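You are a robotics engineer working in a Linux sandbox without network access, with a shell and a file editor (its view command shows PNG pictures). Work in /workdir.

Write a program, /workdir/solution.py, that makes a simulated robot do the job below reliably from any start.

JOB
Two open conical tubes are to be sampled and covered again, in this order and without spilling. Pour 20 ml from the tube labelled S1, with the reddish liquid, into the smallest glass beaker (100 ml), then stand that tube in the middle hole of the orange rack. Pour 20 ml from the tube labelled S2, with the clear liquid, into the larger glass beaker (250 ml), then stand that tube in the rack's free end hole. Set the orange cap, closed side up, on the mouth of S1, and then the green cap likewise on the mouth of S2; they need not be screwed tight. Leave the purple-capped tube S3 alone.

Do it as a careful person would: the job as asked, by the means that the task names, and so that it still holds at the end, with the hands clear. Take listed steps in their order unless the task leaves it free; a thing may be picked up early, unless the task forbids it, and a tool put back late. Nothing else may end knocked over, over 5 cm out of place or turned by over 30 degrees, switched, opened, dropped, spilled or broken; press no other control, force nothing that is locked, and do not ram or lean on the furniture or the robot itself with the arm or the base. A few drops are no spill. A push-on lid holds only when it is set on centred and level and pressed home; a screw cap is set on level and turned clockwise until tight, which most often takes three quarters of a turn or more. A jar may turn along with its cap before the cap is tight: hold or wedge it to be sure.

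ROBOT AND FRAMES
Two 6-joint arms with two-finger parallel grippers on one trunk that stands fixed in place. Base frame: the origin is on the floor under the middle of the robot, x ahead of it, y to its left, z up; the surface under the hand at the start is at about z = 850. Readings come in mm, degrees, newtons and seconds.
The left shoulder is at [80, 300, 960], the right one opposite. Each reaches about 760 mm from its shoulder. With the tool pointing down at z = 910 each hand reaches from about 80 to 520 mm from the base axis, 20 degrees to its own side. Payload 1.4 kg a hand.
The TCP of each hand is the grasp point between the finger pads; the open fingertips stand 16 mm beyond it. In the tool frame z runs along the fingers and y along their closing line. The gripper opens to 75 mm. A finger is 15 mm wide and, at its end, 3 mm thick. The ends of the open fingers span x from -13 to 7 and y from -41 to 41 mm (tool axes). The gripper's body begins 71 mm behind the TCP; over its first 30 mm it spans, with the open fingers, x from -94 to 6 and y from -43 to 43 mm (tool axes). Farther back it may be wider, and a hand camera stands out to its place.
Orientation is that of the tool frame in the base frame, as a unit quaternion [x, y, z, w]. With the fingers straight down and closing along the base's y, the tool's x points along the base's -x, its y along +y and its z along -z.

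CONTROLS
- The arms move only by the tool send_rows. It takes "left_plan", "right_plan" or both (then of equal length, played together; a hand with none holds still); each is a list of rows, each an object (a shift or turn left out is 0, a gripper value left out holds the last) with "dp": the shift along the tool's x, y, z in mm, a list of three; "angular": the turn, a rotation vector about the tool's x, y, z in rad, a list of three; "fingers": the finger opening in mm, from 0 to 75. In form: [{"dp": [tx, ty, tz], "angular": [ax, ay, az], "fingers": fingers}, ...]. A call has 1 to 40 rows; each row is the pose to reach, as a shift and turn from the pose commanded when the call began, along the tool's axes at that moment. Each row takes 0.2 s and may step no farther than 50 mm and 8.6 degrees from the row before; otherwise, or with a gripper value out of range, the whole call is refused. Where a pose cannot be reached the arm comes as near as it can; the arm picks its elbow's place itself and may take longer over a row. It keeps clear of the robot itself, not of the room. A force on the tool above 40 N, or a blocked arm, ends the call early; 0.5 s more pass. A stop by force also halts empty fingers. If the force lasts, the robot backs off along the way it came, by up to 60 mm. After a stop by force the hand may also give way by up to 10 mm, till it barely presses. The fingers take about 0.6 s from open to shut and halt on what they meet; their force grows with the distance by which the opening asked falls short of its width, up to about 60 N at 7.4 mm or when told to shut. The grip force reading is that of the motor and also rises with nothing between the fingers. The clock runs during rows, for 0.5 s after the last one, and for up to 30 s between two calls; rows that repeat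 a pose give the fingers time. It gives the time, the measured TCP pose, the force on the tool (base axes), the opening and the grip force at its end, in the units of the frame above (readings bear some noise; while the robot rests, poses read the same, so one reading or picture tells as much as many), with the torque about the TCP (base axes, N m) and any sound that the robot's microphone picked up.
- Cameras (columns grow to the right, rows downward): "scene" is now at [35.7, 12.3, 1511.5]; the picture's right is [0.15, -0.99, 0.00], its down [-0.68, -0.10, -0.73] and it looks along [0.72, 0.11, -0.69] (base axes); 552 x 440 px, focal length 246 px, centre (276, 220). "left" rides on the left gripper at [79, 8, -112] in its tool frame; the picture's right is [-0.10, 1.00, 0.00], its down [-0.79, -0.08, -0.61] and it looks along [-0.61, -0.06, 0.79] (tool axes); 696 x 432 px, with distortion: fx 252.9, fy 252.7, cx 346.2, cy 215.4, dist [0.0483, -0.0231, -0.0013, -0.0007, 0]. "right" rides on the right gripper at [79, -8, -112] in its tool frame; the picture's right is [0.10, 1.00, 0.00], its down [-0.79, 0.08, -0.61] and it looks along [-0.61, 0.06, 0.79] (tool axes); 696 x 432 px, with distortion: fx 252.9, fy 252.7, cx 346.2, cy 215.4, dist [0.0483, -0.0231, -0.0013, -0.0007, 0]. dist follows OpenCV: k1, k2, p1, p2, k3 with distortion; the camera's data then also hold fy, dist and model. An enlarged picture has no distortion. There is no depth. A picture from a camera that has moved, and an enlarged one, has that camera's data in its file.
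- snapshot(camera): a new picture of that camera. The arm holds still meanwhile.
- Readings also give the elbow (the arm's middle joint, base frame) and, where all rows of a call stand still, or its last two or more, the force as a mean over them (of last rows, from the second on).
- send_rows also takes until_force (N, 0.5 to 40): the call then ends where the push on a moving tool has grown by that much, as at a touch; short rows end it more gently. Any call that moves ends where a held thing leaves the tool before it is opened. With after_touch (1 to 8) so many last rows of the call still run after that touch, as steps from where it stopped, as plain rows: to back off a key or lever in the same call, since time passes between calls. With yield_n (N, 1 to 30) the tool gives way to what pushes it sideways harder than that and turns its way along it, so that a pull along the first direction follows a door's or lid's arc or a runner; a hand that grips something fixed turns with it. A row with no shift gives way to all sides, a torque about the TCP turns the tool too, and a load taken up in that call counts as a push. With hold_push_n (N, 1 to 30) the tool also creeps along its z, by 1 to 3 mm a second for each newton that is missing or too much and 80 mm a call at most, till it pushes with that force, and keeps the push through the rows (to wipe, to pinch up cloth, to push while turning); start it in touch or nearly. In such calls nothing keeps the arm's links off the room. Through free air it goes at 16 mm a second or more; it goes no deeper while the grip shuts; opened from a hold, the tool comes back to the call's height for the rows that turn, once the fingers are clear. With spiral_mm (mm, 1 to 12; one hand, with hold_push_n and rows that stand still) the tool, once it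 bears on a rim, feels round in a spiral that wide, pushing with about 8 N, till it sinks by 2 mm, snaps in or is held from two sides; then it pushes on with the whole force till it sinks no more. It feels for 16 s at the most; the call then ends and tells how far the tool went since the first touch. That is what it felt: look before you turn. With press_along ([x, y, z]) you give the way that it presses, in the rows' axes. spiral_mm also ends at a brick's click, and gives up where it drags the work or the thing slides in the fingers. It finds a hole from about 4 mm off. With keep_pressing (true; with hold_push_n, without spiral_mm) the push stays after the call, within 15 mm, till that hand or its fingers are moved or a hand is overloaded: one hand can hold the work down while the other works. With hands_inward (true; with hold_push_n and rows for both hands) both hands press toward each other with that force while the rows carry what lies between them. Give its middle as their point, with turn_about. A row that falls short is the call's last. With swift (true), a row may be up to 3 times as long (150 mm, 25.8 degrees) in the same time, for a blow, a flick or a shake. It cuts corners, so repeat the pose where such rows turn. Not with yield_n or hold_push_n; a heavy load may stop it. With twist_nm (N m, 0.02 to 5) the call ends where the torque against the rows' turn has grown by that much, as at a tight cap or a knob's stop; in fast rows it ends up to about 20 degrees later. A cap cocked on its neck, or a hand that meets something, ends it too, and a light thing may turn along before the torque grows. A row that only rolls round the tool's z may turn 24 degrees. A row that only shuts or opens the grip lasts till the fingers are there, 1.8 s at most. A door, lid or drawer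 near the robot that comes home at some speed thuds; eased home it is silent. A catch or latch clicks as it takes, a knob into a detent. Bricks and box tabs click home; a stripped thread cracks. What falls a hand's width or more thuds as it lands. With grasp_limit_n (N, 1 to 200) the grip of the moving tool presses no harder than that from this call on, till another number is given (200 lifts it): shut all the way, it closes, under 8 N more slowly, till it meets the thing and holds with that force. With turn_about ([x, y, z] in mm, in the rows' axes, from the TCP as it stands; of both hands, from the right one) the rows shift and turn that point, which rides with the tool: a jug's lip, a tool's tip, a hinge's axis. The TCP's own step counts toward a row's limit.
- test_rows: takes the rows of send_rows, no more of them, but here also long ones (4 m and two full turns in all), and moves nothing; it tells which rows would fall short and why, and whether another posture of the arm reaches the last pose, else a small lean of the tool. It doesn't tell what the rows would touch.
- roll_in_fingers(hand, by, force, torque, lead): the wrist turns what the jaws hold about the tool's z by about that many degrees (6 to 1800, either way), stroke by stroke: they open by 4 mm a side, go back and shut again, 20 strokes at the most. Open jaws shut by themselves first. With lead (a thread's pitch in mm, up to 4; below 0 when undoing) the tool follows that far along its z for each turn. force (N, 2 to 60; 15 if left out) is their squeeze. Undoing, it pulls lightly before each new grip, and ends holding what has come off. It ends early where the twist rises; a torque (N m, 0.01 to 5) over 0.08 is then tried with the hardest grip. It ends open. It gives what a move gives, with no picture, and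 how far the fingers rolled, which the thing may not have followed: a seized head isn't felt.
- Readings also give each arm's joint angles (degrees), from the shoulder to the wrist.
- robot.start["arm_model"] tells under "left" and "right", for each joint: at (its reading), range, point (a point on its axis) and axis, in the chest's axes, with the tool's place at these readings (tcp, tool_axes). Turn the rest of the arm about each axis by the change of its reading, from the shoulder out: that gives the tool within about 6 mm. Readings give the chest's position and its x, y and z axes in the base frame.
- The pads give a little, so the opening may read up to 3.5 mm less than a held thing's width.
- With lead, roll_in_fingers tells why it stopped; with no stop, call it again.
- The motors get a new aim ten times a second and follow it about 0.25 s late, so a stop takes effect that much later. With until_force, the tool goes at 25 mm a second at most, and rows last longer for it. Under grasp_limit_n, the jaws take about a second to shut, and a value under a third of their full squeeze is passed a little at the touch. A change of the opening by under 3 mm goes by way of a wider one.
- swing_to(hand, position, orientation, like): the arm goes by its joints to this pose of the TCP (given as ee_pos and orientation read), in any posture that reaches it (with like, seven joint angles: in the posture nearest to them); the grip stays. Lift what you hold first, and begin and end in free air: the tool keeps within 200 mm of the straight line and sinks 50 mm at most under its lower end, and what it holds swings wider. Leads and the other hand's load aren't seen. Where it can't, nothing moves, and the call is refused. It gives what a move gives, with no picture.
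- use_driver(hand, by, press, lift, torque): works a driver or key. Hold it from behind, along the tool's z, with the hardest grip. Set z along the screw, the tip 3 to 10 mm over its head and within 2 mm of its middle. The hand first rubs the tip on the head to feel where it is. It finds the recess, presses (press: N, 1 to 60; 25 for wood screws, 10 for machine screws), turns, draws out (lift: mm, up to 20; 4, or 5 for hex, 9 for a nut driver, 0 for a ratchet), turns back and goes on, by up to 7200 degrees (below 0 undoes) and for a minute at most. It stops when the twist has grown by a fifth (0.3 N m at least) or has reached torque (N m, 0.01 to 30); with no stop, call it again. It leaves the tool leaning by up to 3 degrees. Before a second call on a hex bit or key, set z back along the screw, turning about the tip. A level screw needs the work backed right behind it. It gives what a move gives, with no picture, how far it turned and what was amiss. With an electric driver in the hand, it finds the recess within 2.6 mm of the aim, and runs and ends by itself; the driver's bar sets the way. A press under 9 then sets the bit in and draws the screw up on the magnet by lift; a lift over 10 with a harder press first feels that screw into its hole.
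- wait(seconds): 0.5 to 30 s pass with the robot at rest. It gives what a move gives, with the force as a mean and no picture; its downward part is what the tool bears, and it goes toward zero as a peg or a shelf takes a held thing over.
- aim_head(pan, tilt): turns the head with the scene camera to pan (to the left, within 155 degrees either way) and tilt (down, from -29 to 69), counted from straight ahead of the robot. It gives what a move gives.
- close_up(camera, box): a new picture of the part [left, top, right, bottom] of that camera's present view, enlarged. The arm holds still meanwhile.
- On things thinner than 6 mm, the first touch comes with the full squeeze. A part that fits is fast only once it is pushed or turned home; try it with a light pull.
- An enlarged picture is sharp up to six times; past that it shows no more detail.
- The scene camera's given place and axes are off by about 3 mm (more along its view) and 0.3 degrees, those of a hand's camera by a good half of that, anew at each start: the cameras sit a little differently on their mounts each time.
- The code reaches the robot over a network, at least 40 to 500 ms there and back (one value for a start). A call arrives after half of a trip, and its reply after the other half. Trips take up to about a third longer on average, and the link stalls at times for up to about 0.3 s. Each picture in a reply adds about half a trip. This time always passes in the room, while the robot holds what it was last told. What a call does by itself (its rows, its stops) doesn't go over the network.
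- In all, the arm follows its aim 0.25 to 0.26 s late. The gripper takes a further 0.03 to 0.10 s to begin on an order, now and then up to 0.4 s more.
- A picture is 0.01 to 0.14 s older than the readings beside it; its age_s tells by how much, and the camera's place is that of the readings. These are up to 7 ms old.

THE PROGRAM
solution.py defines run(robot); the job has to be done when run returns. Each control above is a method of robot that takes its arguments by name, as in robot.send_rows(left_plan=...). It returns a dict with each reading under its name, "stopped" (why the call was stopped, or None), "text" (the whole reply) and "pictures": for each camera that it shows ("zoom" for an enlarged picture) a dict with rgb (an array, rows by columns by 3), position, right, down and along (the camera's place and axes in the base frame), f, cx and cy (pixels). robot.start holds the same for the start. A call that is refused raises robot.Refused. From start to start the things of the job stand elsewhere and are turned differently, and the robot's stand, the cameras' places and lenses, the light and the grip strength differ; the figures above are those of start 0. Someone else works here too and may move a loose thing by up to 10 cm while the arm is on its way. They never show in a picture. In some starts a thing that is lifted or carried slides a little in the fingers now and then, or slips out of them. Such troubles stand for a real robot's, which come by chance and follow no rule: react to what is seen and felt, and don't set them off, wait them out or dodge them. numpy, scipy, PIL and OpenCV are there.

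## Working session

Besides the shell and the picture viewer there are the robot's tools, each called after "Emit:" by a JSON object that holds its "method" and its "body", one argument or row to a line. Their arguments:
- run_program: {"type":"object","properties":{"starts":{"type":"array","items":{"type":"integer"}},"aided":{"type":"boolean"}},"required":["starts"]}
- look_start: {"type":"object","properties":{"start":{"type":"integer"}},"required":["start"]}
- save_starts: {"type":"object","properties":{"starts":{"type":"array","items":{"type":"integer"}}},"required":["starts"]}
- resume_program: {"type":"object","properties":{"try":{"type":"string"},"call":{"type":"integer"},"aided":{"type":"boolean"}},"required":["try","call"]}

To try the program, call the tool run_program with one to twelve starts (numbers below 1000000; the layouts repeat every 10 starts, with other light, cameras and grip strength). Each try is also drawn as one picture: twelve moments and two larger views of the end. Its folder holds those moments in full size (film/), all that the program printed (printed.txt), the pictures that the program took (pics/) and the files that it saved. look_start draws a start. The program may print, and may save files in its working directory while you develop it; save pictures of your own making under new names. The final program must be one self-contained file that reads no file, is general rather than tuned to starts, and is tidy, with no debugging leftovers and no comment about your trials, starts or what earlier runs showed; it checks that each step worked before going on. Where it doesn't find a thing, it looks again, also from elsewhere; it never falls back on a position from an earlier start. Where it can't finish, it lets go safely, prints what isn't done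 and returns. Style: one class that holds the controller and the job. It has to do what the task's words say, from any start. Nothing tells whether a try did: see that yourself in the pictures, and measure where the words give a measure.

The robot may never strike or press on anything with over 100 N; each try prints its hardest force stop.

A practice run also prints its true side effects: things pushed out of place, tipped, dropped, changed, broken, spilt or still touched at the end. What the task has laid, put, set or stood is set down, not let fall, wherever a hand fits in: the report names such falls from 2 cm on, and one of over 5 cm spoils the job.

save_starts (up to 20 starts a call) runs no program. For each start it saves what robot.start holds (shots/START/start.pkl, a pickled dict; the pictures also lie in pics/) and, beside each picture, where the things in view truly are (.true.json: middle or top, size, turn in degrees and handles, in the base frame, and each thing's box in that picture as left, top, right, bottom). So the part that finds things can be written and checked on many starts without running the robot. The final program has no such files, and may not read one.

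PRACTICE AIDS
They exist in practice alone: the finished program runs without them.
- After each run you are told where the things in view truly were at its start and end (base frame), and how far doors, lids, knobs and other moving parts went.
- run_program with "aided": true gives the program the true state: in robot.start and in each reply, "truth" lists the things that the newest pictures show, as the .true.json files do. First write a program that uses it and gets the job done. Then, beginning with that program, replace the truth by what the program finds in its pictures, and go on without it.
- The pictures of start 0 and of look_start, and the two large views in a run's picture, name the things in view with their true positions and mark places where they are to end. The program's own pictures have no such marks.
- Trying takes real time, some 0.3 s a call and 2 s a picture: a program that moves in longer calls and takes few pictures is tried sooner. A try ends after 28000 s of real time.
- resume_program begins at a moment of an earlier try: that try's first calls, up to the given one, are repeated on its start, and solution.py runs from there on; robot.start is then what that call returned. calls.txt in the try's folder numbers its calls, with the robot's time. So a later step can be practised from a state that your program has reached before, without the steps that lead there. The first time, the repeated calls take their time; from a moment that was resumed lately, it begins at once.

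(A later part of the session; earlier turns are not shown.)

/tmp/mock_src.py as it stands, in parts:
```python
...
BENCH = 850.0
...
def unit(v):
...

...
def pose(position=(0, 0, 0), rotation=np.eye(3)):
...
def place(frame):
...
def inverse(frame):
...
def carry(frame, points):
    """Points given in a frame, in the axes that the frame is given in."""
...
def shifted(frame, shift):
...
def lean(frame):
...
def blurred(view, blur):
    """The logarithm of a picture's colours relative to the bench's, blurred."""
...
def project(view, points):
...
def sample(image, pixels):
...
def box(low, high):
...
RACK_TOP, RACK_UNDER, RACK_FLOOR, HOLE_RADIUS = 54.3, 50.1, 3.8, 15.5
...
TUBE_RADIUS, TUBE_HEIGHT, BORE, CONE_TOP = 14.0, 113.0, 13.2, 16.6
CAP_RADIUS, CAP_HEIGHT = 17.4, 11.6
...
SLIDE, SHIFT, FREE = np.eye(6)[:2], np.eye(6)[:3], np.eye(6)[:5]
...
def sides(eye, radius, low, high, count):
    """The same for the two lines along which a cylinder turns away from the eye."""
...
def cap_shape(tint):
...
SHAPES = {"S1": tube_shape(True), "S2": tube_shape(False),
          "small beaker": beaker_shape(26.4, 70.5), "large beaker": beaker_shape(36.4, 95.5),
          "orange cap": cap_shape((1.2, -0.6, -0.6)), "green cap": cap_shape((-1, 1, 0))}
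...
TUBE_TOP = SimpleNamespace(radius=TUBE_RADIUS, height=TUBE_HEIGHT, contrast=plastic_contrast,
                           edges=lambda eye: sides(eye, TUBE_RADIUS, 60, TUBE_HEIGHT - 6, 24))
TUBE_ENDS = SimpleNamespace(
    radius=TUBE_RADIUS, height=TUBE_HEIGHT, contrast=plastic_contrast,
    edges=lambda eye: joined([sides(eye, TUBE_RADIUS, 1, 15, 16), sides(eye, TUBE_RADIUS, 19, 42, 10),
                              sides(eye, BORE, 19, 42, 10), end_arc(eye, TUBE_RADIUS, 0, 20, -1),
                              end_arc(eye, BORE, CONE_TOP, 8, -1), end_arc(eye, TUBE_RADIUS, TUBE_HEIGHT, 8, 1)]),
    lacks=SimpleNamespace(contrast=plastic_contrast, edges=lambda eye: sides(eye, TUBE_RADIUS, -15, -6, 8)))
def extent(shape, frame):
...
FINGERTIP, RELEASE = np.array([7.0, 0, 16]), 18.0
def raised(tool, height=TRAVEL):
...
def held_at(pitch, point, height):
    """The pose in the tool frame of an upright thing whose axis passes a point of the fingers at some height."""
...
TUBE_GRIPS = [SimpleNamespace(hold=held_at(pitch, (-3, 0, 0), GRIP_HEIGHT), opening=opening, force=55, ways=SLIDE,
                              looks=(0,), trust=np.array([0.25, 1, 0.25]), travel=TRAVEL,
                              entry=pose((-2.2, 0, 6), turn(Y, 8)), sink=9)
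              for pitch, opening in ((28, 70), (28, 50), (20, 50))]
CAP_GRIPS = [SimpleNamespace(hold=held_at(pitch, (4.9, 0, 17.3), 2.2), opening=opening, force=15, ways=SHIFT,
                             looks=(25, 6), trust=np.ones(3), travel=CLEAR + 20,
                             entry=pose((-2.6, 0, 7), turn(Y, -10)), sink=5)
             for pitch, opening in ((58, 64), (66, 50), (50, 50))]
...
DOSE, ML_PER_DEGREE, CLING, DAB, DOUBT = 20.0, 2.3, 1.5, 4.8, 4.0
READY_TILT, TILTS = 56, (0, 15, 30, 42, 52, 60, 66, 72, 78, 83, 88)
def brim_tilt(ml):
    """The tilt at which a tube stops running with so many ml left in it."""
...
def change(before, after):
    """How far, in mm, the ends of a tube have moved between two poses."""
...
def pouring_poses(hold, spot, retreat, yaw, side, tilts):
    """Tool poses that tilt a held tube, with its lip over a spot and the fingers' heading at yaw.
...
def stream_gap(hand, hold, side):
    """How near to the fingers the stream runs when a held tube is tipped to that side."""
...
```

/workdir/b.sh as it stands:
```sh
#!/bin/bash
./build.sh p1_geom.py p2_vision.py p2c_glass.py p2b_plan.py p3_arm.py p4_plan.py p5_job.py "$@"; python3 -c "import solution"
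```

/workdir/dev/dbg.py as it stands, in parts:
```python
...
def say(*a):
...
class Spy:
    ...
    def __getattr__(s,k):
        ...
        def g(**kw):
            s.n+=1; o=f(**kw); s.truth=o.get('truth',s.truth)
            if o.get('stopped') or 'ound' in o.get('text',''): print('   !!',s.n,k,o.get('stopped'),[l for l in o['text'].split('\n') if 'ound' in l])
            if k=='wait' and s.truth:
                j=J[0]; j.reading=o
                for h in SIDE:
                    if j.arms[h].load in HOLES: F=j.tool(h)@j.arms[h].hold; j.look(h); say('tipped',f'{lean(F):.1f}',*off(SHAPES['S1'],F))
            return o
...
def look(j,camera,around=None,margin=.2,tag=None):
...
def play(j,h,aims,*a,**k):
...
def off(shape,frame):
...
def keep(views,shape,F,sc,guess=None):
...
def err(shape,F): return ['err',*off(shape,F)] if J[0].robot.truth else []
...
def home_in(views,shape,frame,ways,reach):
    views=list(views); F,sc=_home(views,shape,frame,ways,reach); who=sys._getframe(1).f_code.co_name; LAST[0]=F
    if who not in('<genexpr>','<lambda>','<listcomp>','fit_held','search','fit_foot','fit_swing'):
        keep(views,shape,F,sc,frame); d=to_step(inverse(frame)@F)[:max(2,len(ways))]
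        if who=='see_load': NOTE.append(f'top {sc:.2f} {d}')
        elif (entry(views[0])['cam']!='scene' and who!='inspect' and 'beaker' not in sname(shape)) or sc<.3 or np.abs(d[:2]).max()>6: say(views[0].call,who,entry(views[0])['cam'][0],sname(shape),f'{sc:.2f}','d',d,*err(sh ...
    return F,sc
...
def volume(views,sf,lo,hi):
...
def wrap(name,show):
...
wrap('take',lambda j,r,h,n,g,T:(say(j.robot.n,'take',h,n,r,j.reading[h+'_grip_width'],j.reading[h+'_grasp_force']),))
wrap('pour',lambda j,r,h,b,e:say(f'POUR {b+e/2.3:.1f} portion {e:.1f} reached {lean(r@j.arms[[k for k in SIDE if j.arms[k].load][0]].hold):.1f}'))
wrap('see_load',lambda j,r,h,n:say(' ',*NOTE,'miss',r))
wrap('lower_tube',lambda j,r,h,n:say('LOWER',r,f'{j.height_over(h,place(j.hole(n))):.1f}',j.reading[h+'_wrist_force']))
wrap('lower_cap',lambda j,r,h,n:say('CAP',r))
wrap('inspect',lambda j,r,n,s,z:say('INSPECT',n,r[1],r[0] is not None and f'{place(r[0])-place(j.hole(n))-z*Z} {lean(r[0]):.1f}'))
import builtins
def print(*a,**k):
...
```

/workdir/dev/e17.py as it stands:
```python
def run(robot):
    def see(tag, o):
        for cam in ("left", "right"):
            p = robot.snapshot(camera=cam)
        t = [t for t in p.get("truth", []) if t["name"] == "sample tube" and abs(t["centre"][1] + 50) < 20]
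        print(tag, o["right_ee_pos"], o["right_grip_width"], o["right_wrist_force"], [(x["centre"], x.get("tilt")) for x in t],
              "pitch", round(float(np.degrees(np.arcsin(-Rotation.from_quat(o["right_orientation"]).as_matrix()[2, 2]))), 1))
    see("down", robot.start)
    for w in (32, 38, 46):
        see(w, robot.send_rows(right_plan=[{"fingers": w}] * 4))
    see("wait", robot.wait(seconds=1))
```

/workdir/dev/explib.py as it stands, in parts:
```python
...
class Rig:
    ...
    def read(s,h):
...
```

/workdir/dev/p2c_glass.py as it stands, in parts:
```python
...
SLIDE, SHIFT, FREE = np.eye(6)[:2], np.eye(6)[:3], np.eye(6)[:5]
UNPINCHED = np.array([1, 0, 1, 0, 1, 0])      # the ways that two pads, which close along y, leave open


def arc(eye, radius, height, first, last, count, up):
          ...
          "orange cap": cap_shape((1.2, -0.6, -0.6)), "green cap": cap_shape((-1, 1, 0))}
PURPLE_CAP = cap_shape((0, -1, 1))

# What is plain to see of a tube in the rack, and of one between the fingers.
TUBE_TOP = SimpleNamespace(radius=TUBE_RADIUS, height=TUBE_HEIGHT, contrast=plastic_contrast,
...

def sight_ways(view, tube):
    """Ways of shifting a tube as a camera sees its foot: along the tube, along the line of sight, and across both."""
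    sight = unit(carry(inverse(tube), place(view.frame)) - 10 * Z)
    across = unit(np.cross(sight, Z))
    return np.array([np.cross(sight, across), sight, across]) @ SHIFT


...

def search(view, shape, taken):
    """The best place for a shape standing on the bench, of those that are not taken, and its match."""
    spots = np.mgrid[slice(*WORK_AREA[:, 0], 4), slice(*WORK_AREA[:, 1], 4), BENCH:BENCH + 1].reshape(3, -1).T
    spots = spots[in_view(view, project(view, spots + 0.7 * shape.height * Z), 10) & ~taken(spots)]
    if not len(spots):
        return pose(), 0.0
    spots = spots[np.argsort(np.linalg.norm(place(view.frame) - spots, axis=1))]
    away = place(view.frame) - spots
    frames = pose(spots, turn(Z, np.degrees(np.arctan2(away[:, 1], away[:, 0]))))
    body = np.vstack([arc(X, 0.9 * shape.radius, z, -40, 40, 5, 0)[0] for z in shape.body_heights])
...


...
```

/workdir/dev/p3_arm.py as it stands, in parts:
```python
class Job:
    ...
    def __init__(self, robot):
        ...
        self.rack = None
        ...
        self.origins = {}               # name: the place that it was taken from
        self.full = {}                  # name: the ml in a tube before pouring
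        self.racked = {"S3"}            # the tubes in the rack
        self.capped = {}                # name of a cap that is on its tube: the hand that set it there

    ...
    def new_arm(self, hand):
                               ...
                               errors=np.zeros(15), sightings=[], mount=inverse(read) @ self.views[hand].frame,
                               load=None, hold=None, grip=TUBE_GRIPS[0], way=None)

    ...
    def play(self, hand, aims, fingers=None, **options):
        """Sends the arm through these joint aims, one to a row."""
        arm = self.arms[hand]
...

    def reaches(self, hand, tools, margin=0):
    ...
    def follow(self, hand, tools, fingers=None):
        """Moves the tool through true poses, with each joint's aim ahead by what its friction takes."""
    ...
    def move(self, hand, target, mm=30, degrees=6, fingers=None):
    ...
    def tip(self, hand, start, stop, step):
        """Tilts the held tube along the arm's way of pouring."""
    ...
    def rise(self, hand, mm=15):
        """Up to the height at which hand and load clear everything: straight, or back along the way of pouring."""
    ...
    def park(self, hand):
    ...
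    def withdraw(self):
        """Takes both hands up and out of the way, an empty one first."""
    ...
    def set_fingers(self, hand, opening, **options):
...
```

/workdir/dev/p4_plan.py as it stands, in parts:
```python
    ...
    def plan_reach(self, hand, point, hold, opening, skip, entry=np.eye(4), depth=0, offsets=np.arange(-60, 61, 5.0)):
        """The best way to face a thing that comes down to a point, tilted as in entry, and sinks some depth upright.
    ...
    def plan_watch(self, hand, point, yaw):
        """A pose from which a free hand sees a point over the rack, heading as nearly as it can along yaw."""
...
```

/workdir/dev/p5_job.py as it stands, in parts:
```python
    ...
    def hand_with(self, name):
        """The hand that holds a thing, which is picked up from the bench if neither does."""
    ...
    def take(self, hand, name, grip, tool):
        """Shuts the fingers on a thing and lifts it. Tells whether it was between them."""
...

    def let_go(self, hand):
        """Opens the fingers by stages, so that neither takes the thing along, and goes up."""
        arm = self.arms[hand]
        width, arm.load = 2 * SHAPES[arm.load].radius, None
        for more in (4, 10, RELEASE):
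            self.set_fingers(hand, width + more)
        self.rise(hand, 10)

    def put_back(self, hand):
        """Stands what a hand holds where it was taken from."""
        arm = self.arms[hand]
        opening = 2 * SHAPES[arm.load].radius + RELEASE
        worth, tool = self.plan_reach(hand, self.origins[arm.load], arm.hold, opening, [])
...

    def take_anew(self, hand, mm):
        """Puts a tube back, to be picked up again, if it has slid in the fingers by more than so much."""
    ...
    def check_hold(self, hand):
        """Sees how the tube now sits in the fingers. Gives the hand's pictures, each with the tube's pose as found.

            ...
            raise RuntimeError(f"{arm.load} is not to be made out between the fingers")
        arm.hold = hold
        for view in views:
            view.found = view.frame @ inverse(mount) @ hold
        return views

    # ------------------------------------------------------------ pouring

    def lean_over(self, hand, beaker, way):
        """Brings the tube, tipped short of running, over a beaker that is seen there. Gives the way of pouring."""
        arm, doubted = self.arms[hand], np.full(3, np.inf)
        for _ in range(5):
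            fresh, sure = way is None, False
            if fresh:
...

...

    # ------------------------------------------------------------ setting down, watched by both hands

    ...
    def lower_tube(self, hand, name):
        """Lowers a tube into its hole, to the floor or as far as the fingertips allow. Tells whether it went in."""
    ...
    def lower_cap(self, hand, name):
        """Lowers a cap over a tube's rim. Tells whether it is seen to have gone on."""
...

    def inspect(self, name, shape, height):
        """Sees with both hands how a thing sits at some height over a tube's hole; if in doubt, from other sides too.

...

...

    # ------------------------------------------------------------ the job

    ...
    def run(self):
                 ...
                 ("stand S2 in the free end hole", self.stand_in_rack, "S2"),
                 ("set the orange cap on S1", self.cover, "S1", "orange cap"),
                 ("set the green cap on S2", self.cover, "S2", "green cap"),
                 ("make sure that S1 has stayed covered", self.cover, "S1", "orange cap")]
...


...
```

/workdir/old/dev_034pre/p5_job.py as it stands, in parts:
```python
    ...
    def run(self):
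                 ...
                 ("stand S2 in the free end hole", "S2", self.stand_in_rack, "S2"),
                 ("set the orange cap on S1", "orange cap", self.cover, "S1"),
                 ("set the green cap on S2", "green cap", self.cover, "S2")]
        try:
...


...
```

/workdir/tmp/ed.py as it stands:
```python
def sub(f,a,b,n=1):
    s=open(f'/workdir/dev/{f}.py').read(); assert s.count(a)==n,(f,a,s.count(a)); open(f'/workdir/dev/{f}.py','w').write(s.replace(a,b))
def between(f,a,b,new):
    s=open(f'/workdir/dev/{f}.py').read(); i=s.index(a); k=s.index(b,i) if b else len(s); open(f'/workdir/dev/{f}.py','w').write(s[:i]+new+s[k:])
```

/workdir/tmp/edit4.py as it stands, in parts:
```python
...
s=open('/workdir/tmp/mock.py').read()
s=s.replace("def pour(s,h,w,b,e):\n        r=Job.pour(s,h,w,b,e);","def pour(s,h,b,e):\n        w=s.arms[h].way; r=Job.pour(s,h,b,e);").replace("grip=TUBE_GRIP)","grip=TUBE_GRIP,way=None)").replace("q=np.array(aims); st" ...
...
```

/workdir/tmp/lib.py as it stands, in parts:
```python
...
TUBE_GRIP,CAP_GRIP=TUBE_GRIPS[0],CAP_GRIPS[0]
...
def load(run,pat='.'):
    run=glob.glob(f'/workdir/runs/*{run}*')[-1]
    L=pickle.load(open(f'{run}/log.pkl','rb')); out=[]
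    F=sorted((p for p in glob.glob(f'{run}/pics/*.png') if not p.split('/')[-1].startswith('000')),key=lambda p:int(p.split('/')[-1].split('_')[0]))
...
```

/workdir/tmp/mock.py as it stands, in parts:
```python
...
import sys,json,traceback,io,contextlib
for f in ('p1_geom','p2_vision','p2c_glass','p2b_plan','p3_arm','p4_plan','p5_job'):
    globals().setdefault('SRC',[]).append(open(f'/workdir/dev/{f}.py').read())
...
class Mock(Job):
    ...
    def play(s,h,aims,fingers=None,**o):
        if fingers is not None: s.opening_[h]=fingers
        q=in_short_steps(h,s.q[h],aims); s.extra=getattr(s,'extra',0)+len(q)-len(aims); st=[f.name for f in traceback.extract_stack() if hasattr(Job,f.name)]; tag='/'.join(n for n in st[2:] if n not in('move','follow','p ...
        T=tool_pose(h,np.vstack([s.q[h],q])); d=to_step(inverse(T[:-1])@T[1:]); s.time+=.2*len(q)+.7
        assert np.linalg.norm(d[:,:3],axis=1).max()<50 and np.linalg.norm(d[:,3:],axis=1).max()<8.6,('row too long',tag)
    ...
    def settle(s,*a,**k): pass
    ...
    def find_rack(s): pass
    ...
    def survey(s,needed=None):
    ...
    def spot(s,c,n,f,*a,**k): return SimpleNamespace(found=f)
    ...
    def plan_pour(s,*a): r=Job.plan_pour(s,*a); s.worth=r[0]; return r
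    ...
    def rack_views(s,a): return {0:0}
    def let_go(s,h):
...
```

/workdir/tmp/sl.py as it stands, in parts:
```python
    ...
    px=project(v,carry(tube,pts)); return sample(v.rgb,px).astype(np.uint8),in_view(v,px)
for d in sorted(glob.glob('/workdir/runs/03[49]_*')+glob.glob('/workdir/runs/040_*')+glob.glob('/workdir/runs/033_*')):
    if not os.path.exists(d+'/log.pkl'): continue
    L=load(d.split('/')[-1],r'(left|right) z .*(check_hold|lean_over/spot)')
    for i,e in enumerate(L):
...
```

View /workdir/tmp/m.png

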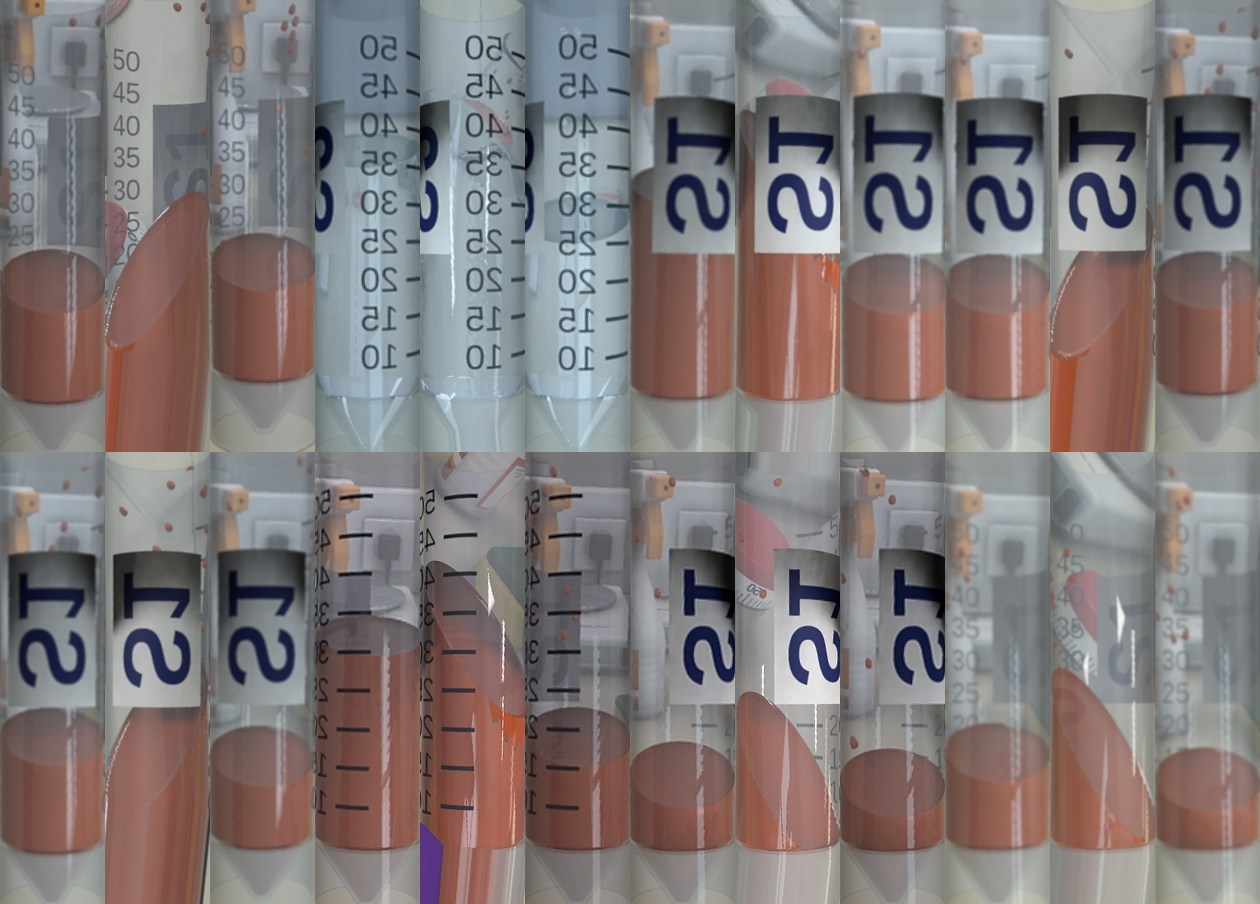

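```bash
cd /workdir && cat > tmp/sl2.py <<'EOF'
import pickle,numpy as np,cv2
np.set_printoptions(precision=1,suppress=True,linewidth=170)
O=pickle.load(open('/workdir/tmp/strips.pkl','rb'))
def feat(s):
    g=np.log(s[0][...,0].astype(np.float32)+10); g=cv2.GaussianBlur(g,(0,0),1.2)
    return np.tanh(cv2.Sobel(g,cv2.CV_32F,0,1)/.15)*s[1]
def shift(a,b,lo,hi,R=60):
    A=feat(a); B=np.pad(feat(b),((R,R),(3,3)))
    r=cv2.matchTemplate(B[lo*4:hi*4+2*R],A[lo*4:hi*4],cv2.TM_CCORR_NORMED).max(1); k=r.argmax()
    return (k-R)/4,r[k],r[R]
sw=np.array([o['d'][4] for o in O]); print('swing >+1.2:',(sw>1.2).sum(),'>+2.5:',(sw>2.5).sum(),'<-2:',(sw<-2).sum(),'of',len(O))
for o in O:
    a,b,e,c=o['S']; o['r']=shift(a,e,22,105); o['a']=shift(a,c,22,105)
for o in O:
    if o['ch']>2 and (abs(o['d'][2])>1.5 or o['d'][4]>1): print(o['run'][1:3]+o['run'][-3:],o['call'],o['name'],o['d'][[0,2,4]],'ready %.1f %.2f'%o['r'][:2],'after %.1f'%o['a'][0])
Q=[o for o in O if o['ch']<1.2]; r=np.array([o['r'] for o in Q]); print(len(Q),'quiet: |shift|>0.5:',(abs(r[:,0])>.5).sum(),'corr pct',np.percentile(r[:,1],[0,5,25,50])*100)
EOF
python3 tmp/sl2.py; python3 - <<'EOF'
exec(open('/workdir/tmp/lib.py').read())
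print([round(stream_gap('left',TUBE_GRIP.hold,s),1) for s in (48,56,64,72,80)],[round(stream_gap('left',TUBE_GRIP.hold,-s),1) for s in (48,56,64,72,80)])
EOF
```

```text
swing >+1.2: 4 >+2.5: 1 <-2: 28 of 231
03t75 85 S1 [ 1.3  4.8 -1.6] ready 3.2 0.49 after 4.8
03t77 227 S2 [-1.6  2.2  1.3] ready 0.0 0.29 after 2.0
03t77 241 S2 [ 3.2  9.3 -2.3] ready 7.5 0.15 after 1.5
03t79 87 S1 [ 3.6  2.3 -3.3] ready 0.0 0.46 after 0.0
03t80 86 S1 [-2.4 12.9  1.1] ready 8.8 0.59 after 13.8
03t85 71 S1 [ 4.9  1.9 -5. ] ready 2.2 0.19 after -1.5
03t85 91 S1 [0.5 3.3 0.1] ready 3.0 0.21 after -1.0
03t85 105 S1 [ 1.1  3.3 -0.4] ready 3.2 0.28 after 3.2
03t90 85 S1 [ 4.5  1.7 -4.1] ready 0.0 0.71 after 1.5
03t90 103 S1 [ 1.8  7.8 -2.5] ready 1.5 0.65 after 3.8
03t91 202 S2 [ 5.2  5.3 -5. ] ready 1.0 0.47 after -11.5
03t91 222 S2 [ 7.3  7.4 -1.6] ready 6.5 0.31 after -1.5
03t93 99 S1 [ 0.4  3.4 -0.2] ready 3.5 0.43 after 3.5
03t93 192 S2 [ 0.4  4.7 -0.2] ready 3.5 0.55 after 5.0
03t93 224 S2 [-0.9  5.4  0.9] ready 3.2 0.51 after 6.0
03t94 88 S1 [ 9.   5.  -7.4] ready 0.8 0.38 after 0.2
03t94 106 S1 [ 1.7  2.9 -1.5] ready 3.0 0.51 after 2.8
03t96 175 S2 [-1.1  4.9  1.3] ready 0.0 0.84 after 6.0
03t96 195 S2 [ 0.8  4.3 -3.1] ready 4.5 0.77 after 4.5
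03t96 213 S2 [ 6.6  6.5 -4.2] ready 4.2 0.54 after 5.5
03t96 274 S2 [-0.6  3.8  0.4] ready 4.2 0.78 after 4.2
03t99 101 S1 [ 1.   7.  -0.1] ready 7.0 0.31 after 0.8
03t99 266 S2 [-0.1  4.2  0.9] ready 4.0 0.47 after 4.0
40104 237 S2 [ 2.   3.5 -2.2] ready 0.0 0.71 after 2.8
40104 257 S2 [-1.6  4.9 -0.1] ready 0.0 0.83 after 2.0
40104 275 S2 [2.7 2.1 0.2] ready 6.0 0.76 after 6.0
40107 206 S2 [ 10.    1.5 -11.2] ready 9.0 0.19 after 1.5
40107 267 S2 [ 1.7 11.  -2.5] ready 0.0 0.31 after 8.0
40107 297 S2 [0.3 3.2 1. ] ready 0.0 0.32 after 2.5
40107 309 S2 [0.3 5.9 1.9] ready 4.2 0.23 after -0.5
40109 85 S1 [1.1 2.6 0.1] ready 2.2 0.44 after 2.5
40109 111 S1 [ 1.2  3.6 -0.9] ready 0.0 0.54 after 3.5
40109 193 S2 [  3.3 -16.6  -2.2] ready 0.8 0.40 after 0.5
40109 257 S2 [-2.2  2.9  0.9] ready 0.8 0.48 after 3.5
40109 283 S2 [-5.4  6.9  4.2] ready 3.5 0.53 after 8.0
161 quiet: |shift|>0.5: 1 corr pct [19.8 37.6 54.  67.2]
[np.float64(13.8), np.float64(11.7), np.float64(9.3), np.float64(6.7), np.float64(3.7)] [np.float64(13.8), np.float64(11.7), np.float64(9.3), np.float64(6.7), np.float64(3.7)]
```

```bash
cd /workdir && python3 - <<'EOF'
s=open('dev/e17.py').read()
s=s.replace('''    for w in (32, 38, 46):
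''','''    for n in (20, 6):
        o = robot.send_rows(right_plan=[{"fingers": 0}] * 4, grasp_limit_n=n); see(f"{n}N {o['right_grasp_force']}", o)
    for w in (32, 38):
''').replace('''    see("wait", robot.wait(seconds=1))
''','').replace('for cam in ("left", "right")','for cam in ("right",)')
open('dev/e17.py','w').write(s)
EOF
./b.sh e17.py
```

```text
(no output)
```

Emit:
{"method": "resume_program", "body": {
  "try": "041_start110",
  "call": 160,
  "aided": true
}}

```text
start 110: the program ran to its end; ended at 280 s after 9 calls; force stops 0; side effects: none; picture: runs/043_start110/film.png
truly, at the start (base frame, mm): sample tube middle [608.0, -211.0, 906.0], turned -131.0 degrees; beaker middle [658.0, -113.0, 886.0], turned 34.0 degrees; tube rack hole 3 top [430.0, -50.0, 854.0], turned -90.0 degrees; sample tube middle [548.0, 138.0, 906.0], turned -178.0 degrees; beaker middle [541.0, 11.0, 898.0], turned -131.0 degrees; tube rack hole 1 top [430.0, 34.0, 854.0], turned -90.0 degrees; tube cap middle [460.0, 130.0, 856.0], turned -90.0 degrees; tube cap middle [480.0, 200.0, 856.0], turned -90.0 degrees; sample tube middle [430.0, -134.0, 910.0], turned -90.0 degrees; tube cap middle [430.0, -134.0, 964.0], turned -90.0 degrees; tube rack middle [430.0, -50.0, 877.0], turned -90.0 degrees; tip drawer middle [575.0, 450.0, 716.0], slid to 0.0 (shut 0.0, open 380.0); sponge middle [750.0, -290.0, 866.0]; lab cleaner bottle trigger middle [743.0, -395.0, 1030.0], turned to -0.0 degrees (shut 0.0, open 20.0); pipette stand middle [740.0, 450.0, 959.0], turned -90.0 degrees; hand pipette middle [740.0, 450.0, 985.0], turned -90.0 degrees
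truly, at the end (base frame, mm): sample tube middle [433.0, -49.0, 910.0], turned -117.0 degrees; beaker middle [658.0, -113.0, 886.0], turned 34.0 degrees; tube rack hole 3 top [431.0, -50.0, 854.0], turned -90.0 degrees; sample tube middle [548.0, 138.0, 906.0], turned -178.0 degrees; beaker middle [541.0, 11.0, 898.0], turned -131.0 degrees; tube rack hole 1 top [432.0, 34.0, 854.0], turned -90.0 degrees; tube cap middle [460.0, 130.0, 856.0], turned -90.0 degrees; tube cap middle [480.0, 200.0, 856.0], turned -90.0 degrees; tube rack middle [431.0, -50.0, 877.0], turned -90.0 degrees; sample tube middle [431.0, -134.0, 910.0], turned -90.0 degrees; tube cap middle [431.0, -134.0, 964.0], turned -90.0 degrees; dial middle [780.0, -180.0, 898.0], turned to 0.0 degrees (shut 0.0, open 355.0); kitchen timer middle [780.0, -180.0, 867.0], turned -90.0 degrees; sponge middle [750.0, -290.0, 866.0]
truly, parts that move: tip drawer slides from 0 (shut) to 380 (open) mm: 0 at the start, 0 to 0 on the way, 0 at the end; lab cleaner bottle trigger turns from 0 (shut) to 20 (open) degrees: -0 at the start, -0 to -0 on the way, -0 at the end; dial turns from 0 (shut) to 355 (open) degrees: 0 at the start, 0 to 0 on the way, 0 at the end
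down [428.8, -45.8, 927.6] 26.0 [0.4, -0.3, 2.7] [([432.0, -50.0, 913.0], 1)] pitch 24.6
20N 20.0 [428.8, -45.8, 927.5] 26.3 [-0.8, -0.8, 1.9] [([432.0, -50.0, 913.0], 1)] pitch 24.6
6N 7.6 [428.9, -45.8, 927.5] 26.7 [-1.5, -0.9, 1.4] [([433.0, -50.0, 913.0], 1)] pitch 24.6
32 [429.0, -45.6, 927.9] 32.2 [0.8, -0.5, 2.2] [([433.0, -49.0, 910.0], 0)] pitch 24.3
38 [428.9, -45.3, 928.0] 37.8 [-0.3, -0.3, 2.5] [([433.0, -49.0, 910.0], 0)] pitch 24.3
```

```bash
cd /workdir && cat > tmp/edit2.py <<'EOF'
import sys; sys.path.insert(0,'tmp')
from ed import *
# --- vision
sub('p2c_glass','''def search(view, shape, taken):''','''def markings(view, tube):
    """The edges that cross a tube in a picture, chiefly those of its scale and label, on a grid of 0.25 mm."""
    across = unit(np.cross(carry(inverse(tube), place(view.frame)), Z))
    points = np.arange(7, 120, 0.25)[:, None, None] * Z + np.arange(-13, 13.1, 0.25)[:, None] * across
    return np.tanh(np.gradient(sample(blurred(view, 0.9), project(view, carry(tube, points)))[..., 0], axis=0) / 0.02)


def slide_between(before, after):
    """How far, in mm, a tube's markings have moved along it."""
    return abs(cv2.matchTemplate(after, before[60:-60, 3:-3], cv2.TM_CCORR_NORMED).max(1).argmax() - 60) / 4


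def search(view, shape, taken):''')
sub('p2c_glass','''UNPINCHED = np.array([1, 0, 1, 0, 1, 0])      # the ways that two pads, which close along y, leave open
''','''UNPINCHED = np.array([1, 0, 1, 0, 1, 0])      # the ways that two pads, which close along y, leave open
LEANING = FREE[3:] + np.radians(RACK_UNDER) * np.array([FREE[1], -FREE[0]])      # the ways that a hole leaves open
''')
# --- state
sub('p3_arm','''        self.full = {}                  # name: the ml in a tube before pouring
''','''        self.doses = {}                 # name of a tube: how its pouring has gone so far
''')
sub('p3_arm','''load=None, hold=None, grip=TUBE_GRIPS[0], way=None)''','''load=None, hold=None, grip=TUBE_GRIPS[0], markings=None, plan=None, way=None)''')
# --- job
between('p5_job','    def let_go(self, hand):','    def put_back(','''    def let_go(self, hand):
        """Eases the squeeze and opens the fingers by stages, so that the thing is not jolted, and goes up."""
        arm = self.arms[hand]
        width, arm.load, arm.plan = 2 * SHAPES[arm.load].radius, None, None
        for force in (15, 6):
            self.set_fingers(hand, 0, grasp_limit_n=force)
        for more in (4, 10):
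            self.set_fingers(hand, width + more)
        self.set_fingers(hand, width + RELEASE, grasp_limit_n=arm.grip.force)
        self.rise(hand, 10)

''')
sub('p5_job','''        arm.hold = hold
        for view in views:
            view.found = view.frame @ inverse(mount) @ hold
        return views
''','''        for view in views:
            view.found = view.frame @ inverse(mount) @ hold
        arm.hold, arm.markings = hold, markings(views[0], views[0].found)
        return views

    def has_slid(self, hand):
        """Tells whether the tube's markings have moved in the hand's camera since its hold was checked."""
        arm = self.arms[hand]
        tube = self.tool(hand) @ arm.hold
        return slide_between(arm.markings, markings(self.look(hand, extent(TUBE_ENDS, tube), 0.3), tube)) > 0.8
''')
between('p5_job','    def lean_over(','    # ------------------------------------------------------------ setting down','''    def lean_over(self, hand, beaker):
        """Brings the tube, tipped well short of running, over a beaker that is seen there."""
        arm, doubted = self.arms[hand], np.full(3, np.inf)
        for _ in range(5):
            way, hold = arm.plan or (None, None)
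            fresh = not way or change(hold, arm.hold) > 5
            fresh, sure = fresh or not self.reaches(hand, pouring_poses(arm.hold, *way, TILTS), 1), False
            if fresh:
                self.park(hand)
                self.survey(beaker)
                worth, way = self.plan_pour(hand, arm.load, beaker, arm.hold)
                self.take_anew(hand, 16 if worth > 4 else 5)
                if worth < -12:
                    raise RuntimeError(f"there is no room to pour into the {beaker}")
                sure, doubted = np.linalg.norm(place(self.loose[beaker]) - doubted) < 3, place(self.loose[beaker])
            self.move(hand, pouring_poses(arm.hold, *way, [0])[0], 20)
            arm.way = way
            self.tip(hand, 0, READY_TILT, 4)
            foot = pose(way[0] * [1, 1, 0] + BENCH * Z)
            view = self.spot(hand, beaker, foot, SLIDE, 12 if fresh else 4, 0.15)
            if view and fresh:
                arm.way = way[0] + place(view.found) - place(foot), *way[1:]
            if view or sure:
                arm.plan = arm.way, arm.hold if fresh else hold
                return
            arm.plan = None
        raise RuntimeError(f"the {beaker} does not stay in place")

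    def get_set(self, hand, beaker, tilt):
        """Tips the tube over a beaker as far as given, and begins anew if it has slid in the fingers on the way."""
        arm, steady = self.arms[hand], False
        for _ in range(8):
            self.lean_over(hand, beaker)
            self.tip(hand, READY_TILT, tilt, 2)
            if steady or not self.has_slid(hand):
                return
            hold = arm.hold
            self.check_hold(hand)
            steady = change(hold, arm.hold) < 1.2
        raise RuntimeError(f"{arm.load} does not stay put in the fingers")

    def pour(self, hand, start, end, dab):
        """Tips the tube slowly on to an end tilt, and back. Gives the tool's pose that this amounts to."""
        arm = self.arms[hand]
        if dab:
            down, back = np.arange(end + CLING, start, -0.4)[::-1], np.arange(end + CLING, READY_TILT, -2)
            self.follow(hand, pouring_poses(arm.hold, *arm.way, [*down, *back]))
            return pouring_poses(arm.hold, *arm.way, [end])[0]
        self.tip(hand, start, end, 0.4)
        self.reading = self.robot.wait(seconds=2.5)
        reached = self.tool(hand)
        self.tip(hand, end, READY_TILT, 4)
        return reached

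    def pour_portion(self, hand, beaker, dose):
        """Pours most of what a dose lacks, reads the level, and learns from it how the tube's brim is biased.

        The bias differs between the tube's two sides. While it is not known it is taken as low.
        """
        arm, before, missing = self.arms[hand], dose.left, DOSE - (dose.full - dose.left)
        portion, start = 0.7 * missing, brim_tilt(before) - 4
        self.get_set(hand, beaker, start)
        side, hold, dab = (hand, arm.way[3] > 0), arm.hold, portion <= DAB
        bias = dose.biases.get(side, min(0, (missing - portion - DOUBT) / ML_PER_DEGREE))
        dose.portions += 1
        tool = self.pour(hand, start, brim_tilt(before - portion) + bias, dab)
        read = volume(self.check_hold(hand), SHAPES[arm.load].surface, 11, dose.full + 1)
        dose.left = read or before
        # A tube that has swung in the fingers ran out at a tilt between those that its two holds give.
        least, most = sorted(lean(tool @ held) - brim_tilt(dose.left) for held in (hold, arm.hold))
        if read is None:        # the level is still behind the label
            dose.biases[side] = bias + 0.4
        elif before - read < 0.5:
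            dose.biases[side] = max(bias, least + 0.3 - CLING * (not dab))
        else:
            dose.biases[side] = np.clip(bias, least, most)

    def dispense(self, name, beaker):
        """Pours portions from a tube into a beaker till its level has fallen by the dose."""
        hand, surface = self.hand_with(name), SHAPES[name].surface
        views, dose = self.check_hold(hand), self.doses.get(name)
        if dose:
            dose.left = volume(views, surface, 11, dose.full + 1) or dose.left
        else:
            full = volume(self.seen[name], surface, 30, 55) or volume(views, surface, 30, 55)
            if not full:
                self.put_back(hand)
                raise RuntimeError(f"the level in {name} is not to be read")
            dose = self.doses[name] = SimpleNamespace(full=full, left=full, portions=0, biases={})
        while dose.full - dose.left < DOSE - min(0.9 + 0.1 * dose.portions, 1.6):
            if dose.portions > 20:
                raise RuntimeError(f"too little runs out of {name}")
            self.pour_portion(hand, beaker, dose)
        print(f"{dose.full - dose.left:.1f} ml of {name} are in the {beaker}.")

''')
between('p5_job','    def inspect(','    # ------------------------------------------------------------ the job','''    def stand_up(self, name, tube):
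        """Rights a tube that leans in its hole, by narrowing round it the fingers that lie best across its lean."""
        hole, hold = place(self.hole(name)), held_at(40, (-10, 0, -12), 92)
        plans = [(hand, *self.plan_reach(hand, hole, hold, 90, [name], offsets=np.array([offset])))
                 for hand in SIDE for offset in np.arange(-60, 61, 10.0)]
        hand, worth, tool = max(plans, key=lambda plan: min(plan[1], 0) + 20 * abs(plan[2][:3, 1] @ tube[:3, 2]))
        if worth < -4:
            raise RuntimeError(f"there is no room to stand {name} up")
        aside = tool[:3, 1] * (tool[:3, 1] @ tube[:3, 2])
        self.move(hand, raised(shifted(tool, 22 * aside)), fingers=75)
        self.move(hand, shifted(tool, 22 * aside), 8)
        self.move(hand, shifted(tool, -3 * unit(aside)), 4)
        self.settle(hand, shifted(tool, -3 * unit(aside)))
        radius = CAP_RADIUS if CAPS[name] in self.capped else TUBE_RADIUS
        self.play(hand, [self.arms[hand].aim] * 12, np.linspace(70, 2 * radius + 3, 12))
        self.set_fingers(hand, 60)
        self.park(hand)

    def views_of(self, name):
        """Yields both hands' pictures of a tube that stands upright in its hole, from one side after another."""
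        for yaw in (45, 60, 35):
            self.find_rack()
            for hand in SIDE:
                self.move(hand, self.plan_watch(hand, place(self.hole(name)), -yaw * SIDE[hand]), 20, fingers=75)
            views = self.rack_views(carry(self.hole(name), box((-20, -20, 45), (20, 20, 121))))
            self.withdraw()
            tube, plain = fit_racked(views.values(), self.hole(name)) if views else (None, 0)
            if plain > 0.55 and lean(tube) > (8 if CAPS[name] in self.capped else 4.5):
                self.stand_up(name, tube)
                raise RuntimeError(f"{name} has leaned in its hole")
            if plain > 0.55:
                yield views.values()

    def stand_in_rack(self, name):
        """Stands a tube in its hole, unless that has been done, and sees that it is upright there."""
        if name not in self.racked:
            hand = self.hand_with(name)
            self.survey()
            self.take_anew(hand, 16)
            if not self.lower_tube(hand, name):
                self.withdraw()
                self.check_hold(hand)
                raise RuntimeError(f"{name} does not go into the rack")
            self.racked.add(name)
            self.let_go(hand)
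            self.withdraw()
        if not any(self.views_of(name)):
            self.racked.remove(name)
            raise RuntimeError(f"{name} is not seen standing in the rack")

    def cover(self, name):
        """Sets a tube's cap on it, unless that has been done, and sees how it sits. A cocked one is lifted off."""
        cap, found = CAPS[name], None
        if cap not in self.capped:
            hand = self.hand_with(cap)
            if not self.lower_cap(hand, name):
                self.withdraw()
                self.put_back(hand)
                self.stand_in_rack(name)
                raise RuntimeError(f"the {cap} does not go onto {name}")
            self.capped[cap] = hand
            self.let_go(hand)
            self.withdraw()
        for views in self.views_of(name):
            meant = shifted(self.hole(name), (TUBE_HEIGHT - 4) * Z)
            frame, score = home_in(views, SHAPES[cap], meant, FREE, 4)
            if score > 0.3:
                found = frame
                if place(found)[2] < place(meant)[2] + 2.5 and lean(found) < 8:
                    return
        hand, grip = self.capped.pop(cap), CAP_GRIPS[0]
        if found is not None:
            _, tool = self.plan_reach(hand, place(found), grip.hold, grip.opening, [name])
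            self.move(hand, raised(tool, grip.travel), fingers=grip.opening)
            self.move(hand, tool, 5)
            self.settle(hand, tool)
            self.take(hand, cap, grip, tool)
        raise RuntimeError(f"the {cap} does not sit on {name}")

''')
sub('p5_job','''self.cover, "S1", "orange cap")''','''self.cover, "S1")''',2)
sub('p5_job','''self.cover, "S2", "green cap")''','''self.cover, "S2")''')
sub('p5_job','''        for _ in range(5):
            try:''','''        for _ in range(7):
            try:''')
sub('p2c_glass','''PURPLE_CAP = cap_shape((0, -1, 1))
''','''PURPLE_CAP = cap_shape((0, -1, 1))
CAPS = {"S1": "orange cap", "S2": "green cap"}
''')
sub('p2c_glass','''def sight_ways(''','''def fit_racked(views, tube):
    """The same for a tube in a hole of the rack, where it may lean any way."""
    return home_in(views, TUBE_TOP, home_in(views, TUBE_TOP, tube, LEANING, 24)[0], FREE[[0, 1, 3, 4]], 3)


def sight_ways(''')
sub('p3_arm','''            if fingers is not None:
                rows[0]["fingers"] = float(fingers)
''','''            for row, opening in zip(rows, [] if fingers is None else np.ravel(fingers)):
                row["fingers"] = float(opening)
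''')
sub('p3_arm','''"""Sends the arm through these joint aims, one to a row."""''','''"""Sends the arm through these joint aims, one to a row. fingers is an opening, or one for each row."""''')
# --- dbg
between('dbg',"wrap('pour',","wrap('see_load'","""wrap('pour',lambda j,r,h,s,e,d:say(f'POUR {e:.1f} portion {0.7*(DOSE-j.doses[j.arms[h].load].full+j.doses[j.arms[h].load].left):.1f} reached {lean(r@j.arms[h].hold):.1f}'))
_sb=slide_between
def slide_between(a,b):
    r=_sb(a,b); c=cv2.matchTemplate(b,a[60:-60,3:-3],cv2.TM_CCORR_NORMED).max(1); say(J[0].robot.n,'SLID',r,f'{c.max():.2f} {c[60]:.2f}'); return r
_fr=fit_racked
def fit_racked(views,tube):
    views=list(views); F,sc=_fr(views,tube); keep(views,TUBE_TOP,F,sc); say(views[0].call,'RACKED',f'{sc:.2f} lean {lean(F):.1f}',F[:2,2]*57.3,*err(TUBE_TOP,F)); return F,sc
""")
between('dbg',"wrap('inspect'","import builtins","")
sub('dbg',"'fit_foot','fit_swing'):","'fit_foot','fit_swing','fit_racked'):")
sub('dbg',"who!='inspect' and ","")
sub('dbg',"if k=='wait' and s.truth:","if k=='wait' and s.truth and 0:")
EOF
python3 tmp/edit2.py && ./b.sh dbg.py && rm -f log.txt && awk 'length>120' dev/p*.py; grep -n "def \|class " tmp/mock.py | cut -c1-150
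```

```text
8:def layout(s):
17:def fit_swing(v,t): return np.eye(4),1
18:def fit_foot(v,t): return (t@from_step(M.rng.normal(0,1,6)*[1.5,0,2,0,.7,0]*M.slides) if len(v)>1 else t),1
19:def home_in(v,s,f,w,r): return f,1
20:def volume(v,sf,*a): return M.vol['S1' if sf is SHAPES['S1'].surface else 'S2']
21:class Mock(Job):
22:    def __init__(s,seed,moved):
34:    def joints(s,h): return s.q[h]
35:    def balls(s,h,q):
39:    def play(s,h,aims,fingers=None,**o):
53:    def rec(s,k,g,tag):
55:    def settle(s,*a,**k): pass
56:    def holds(s,h,n): return True
57:    def look(s,c,*a): return SimpleNamespace(frame=np.eye(4))
58:    def find_rack(s): pass
59:    def sight_rack(s,h):
63:    def survey(s,needed=None):
65:    def spot(s,c,n,f,*a,**k): return SimpleNamespace(found=f)
66:    def has_slid(s,h): return False
68:    def pour(s,h,b,e):
70:    def plan_pour(s,*a): r=Job.plan_pour(s,*a); s.worth=r[0]; return r
71:    def see_load(s,h,n): return place(s.tool(h)@s.arms[h].hold)-s.opening(n,s.hole(n))
72:    def rack_views(s,a): return {0:0}
73:    def let_go(s,h):
75:    def give_up(s): s.where=[f.name+':'+str(f.lineno) for f in traceback.extract_tb(sys.exc_info()[2]) if f.name not in('run','persist','follow')]
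```

```bash
cd /workdir && sed -n '39,41p;67,69p' tmp/mock.py | cut -c1-260; cat > tmp/sl3.py <<'EOF'
exec(open('/workdir/tmp/lib.py').read())
import os
R={'bare':[],'cap':[]}; Q=[]
for d in sorted(glob.glob('/workdir/runs/039_*')+glob.glob('/workdir/runs/040_*')):
    if not os.path.exists(d+'/log.pkl'): continue
    L=load(d.split('/')[-1],r'z .*inspect/rack_views')
    for a,b in zip(L[::2],L[1::2]):
        n=a['fits'][0]['name']; g=a['fits'][0]['guess']
        hole=g if n=='top' else shifted(g,-109*Z)
        F,sc=fit_racked([a['view'],b['view']],hole); R['bare' if n=='top' else 'cap'].append((sc,lean(F)))
    L=load(d.split('/')[-1],r'(left|right) z .*(check_hold|lean_over/spot)')
    for i,e in enumerate(L):
        if 'lean_over' in e['tag'] and 'check_hold' in L[i-1]['tag'] and i+2<len(L) and 'check_hold' in L[i+1]['tag']:
            h=e['cam']; hold=e['hold'][h]
            nxt=next((x for x in pickle.load(open(d+'/log.pkl','rb')) if x['call']>L[i+2]['call']+2),None)
            Q.append((change(hold,nxt['hold'][h]),slide_between(*[markings(x['view'],x['tool'][h]@hold) for x in (L[i-2],e)])))
for k,v in R.items(): v=np.array(v); print(k,len(v),'score',np.percentile(v[:,0],[0,10,50]),'lean',np.percentile(v[:,1],[50,90,100]))
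Q=np.array(Q); print('quiet',(Q[:,0]<1.2).sum(),'alarms',(Q[Q[:,0]<1.2,1]>.8).sum(),'| changed>3',(Q[:,0]>3).sum(),'alarms',(Q[Q[:,0]>3,1]>.8).sum())
EOF
python3 tmp/sl3.py
```

```text
    def play(s,h,aims,fingers=None,**o):
        if fingers is not None: s.opening_[h]=fingers
        q=in_short_steps(h,s.q[h],aims); s.extra=getattr(s,'extra',0)+len(q)-len(aims); st=[f.name for f in traceback.extract_stack() if hasattr(Job,f.name)]; tag='/'.join(n for n in st[2:] if n not in('move','follow','play','nudge'))

    def pour(s,h,b,e):
        w=s.arms[h].way; r=Job.pour(s,h,b,e); n=s.arms[h].load; s.vol[n]=min(s.vol[n],(91.2-b)*2.3-e); s.plan=getattr(s,'plan',{}); s.plan[n]=f'{h[0]}{w[3]}/{w[0][2]-BENCH-(70.5 if n=="S1" else 95.5):.0f}/{s.worth:.0f}'; return r
bare 40 score [0.91 0.93 0.95] lean [1.74 2.72 2.8 ]
cap 60 score [0.77 0.8  0.85] lean [2.26 2.87 6.18]
quiet 85 alarms 1 | changed>3 36 alarms 16
```

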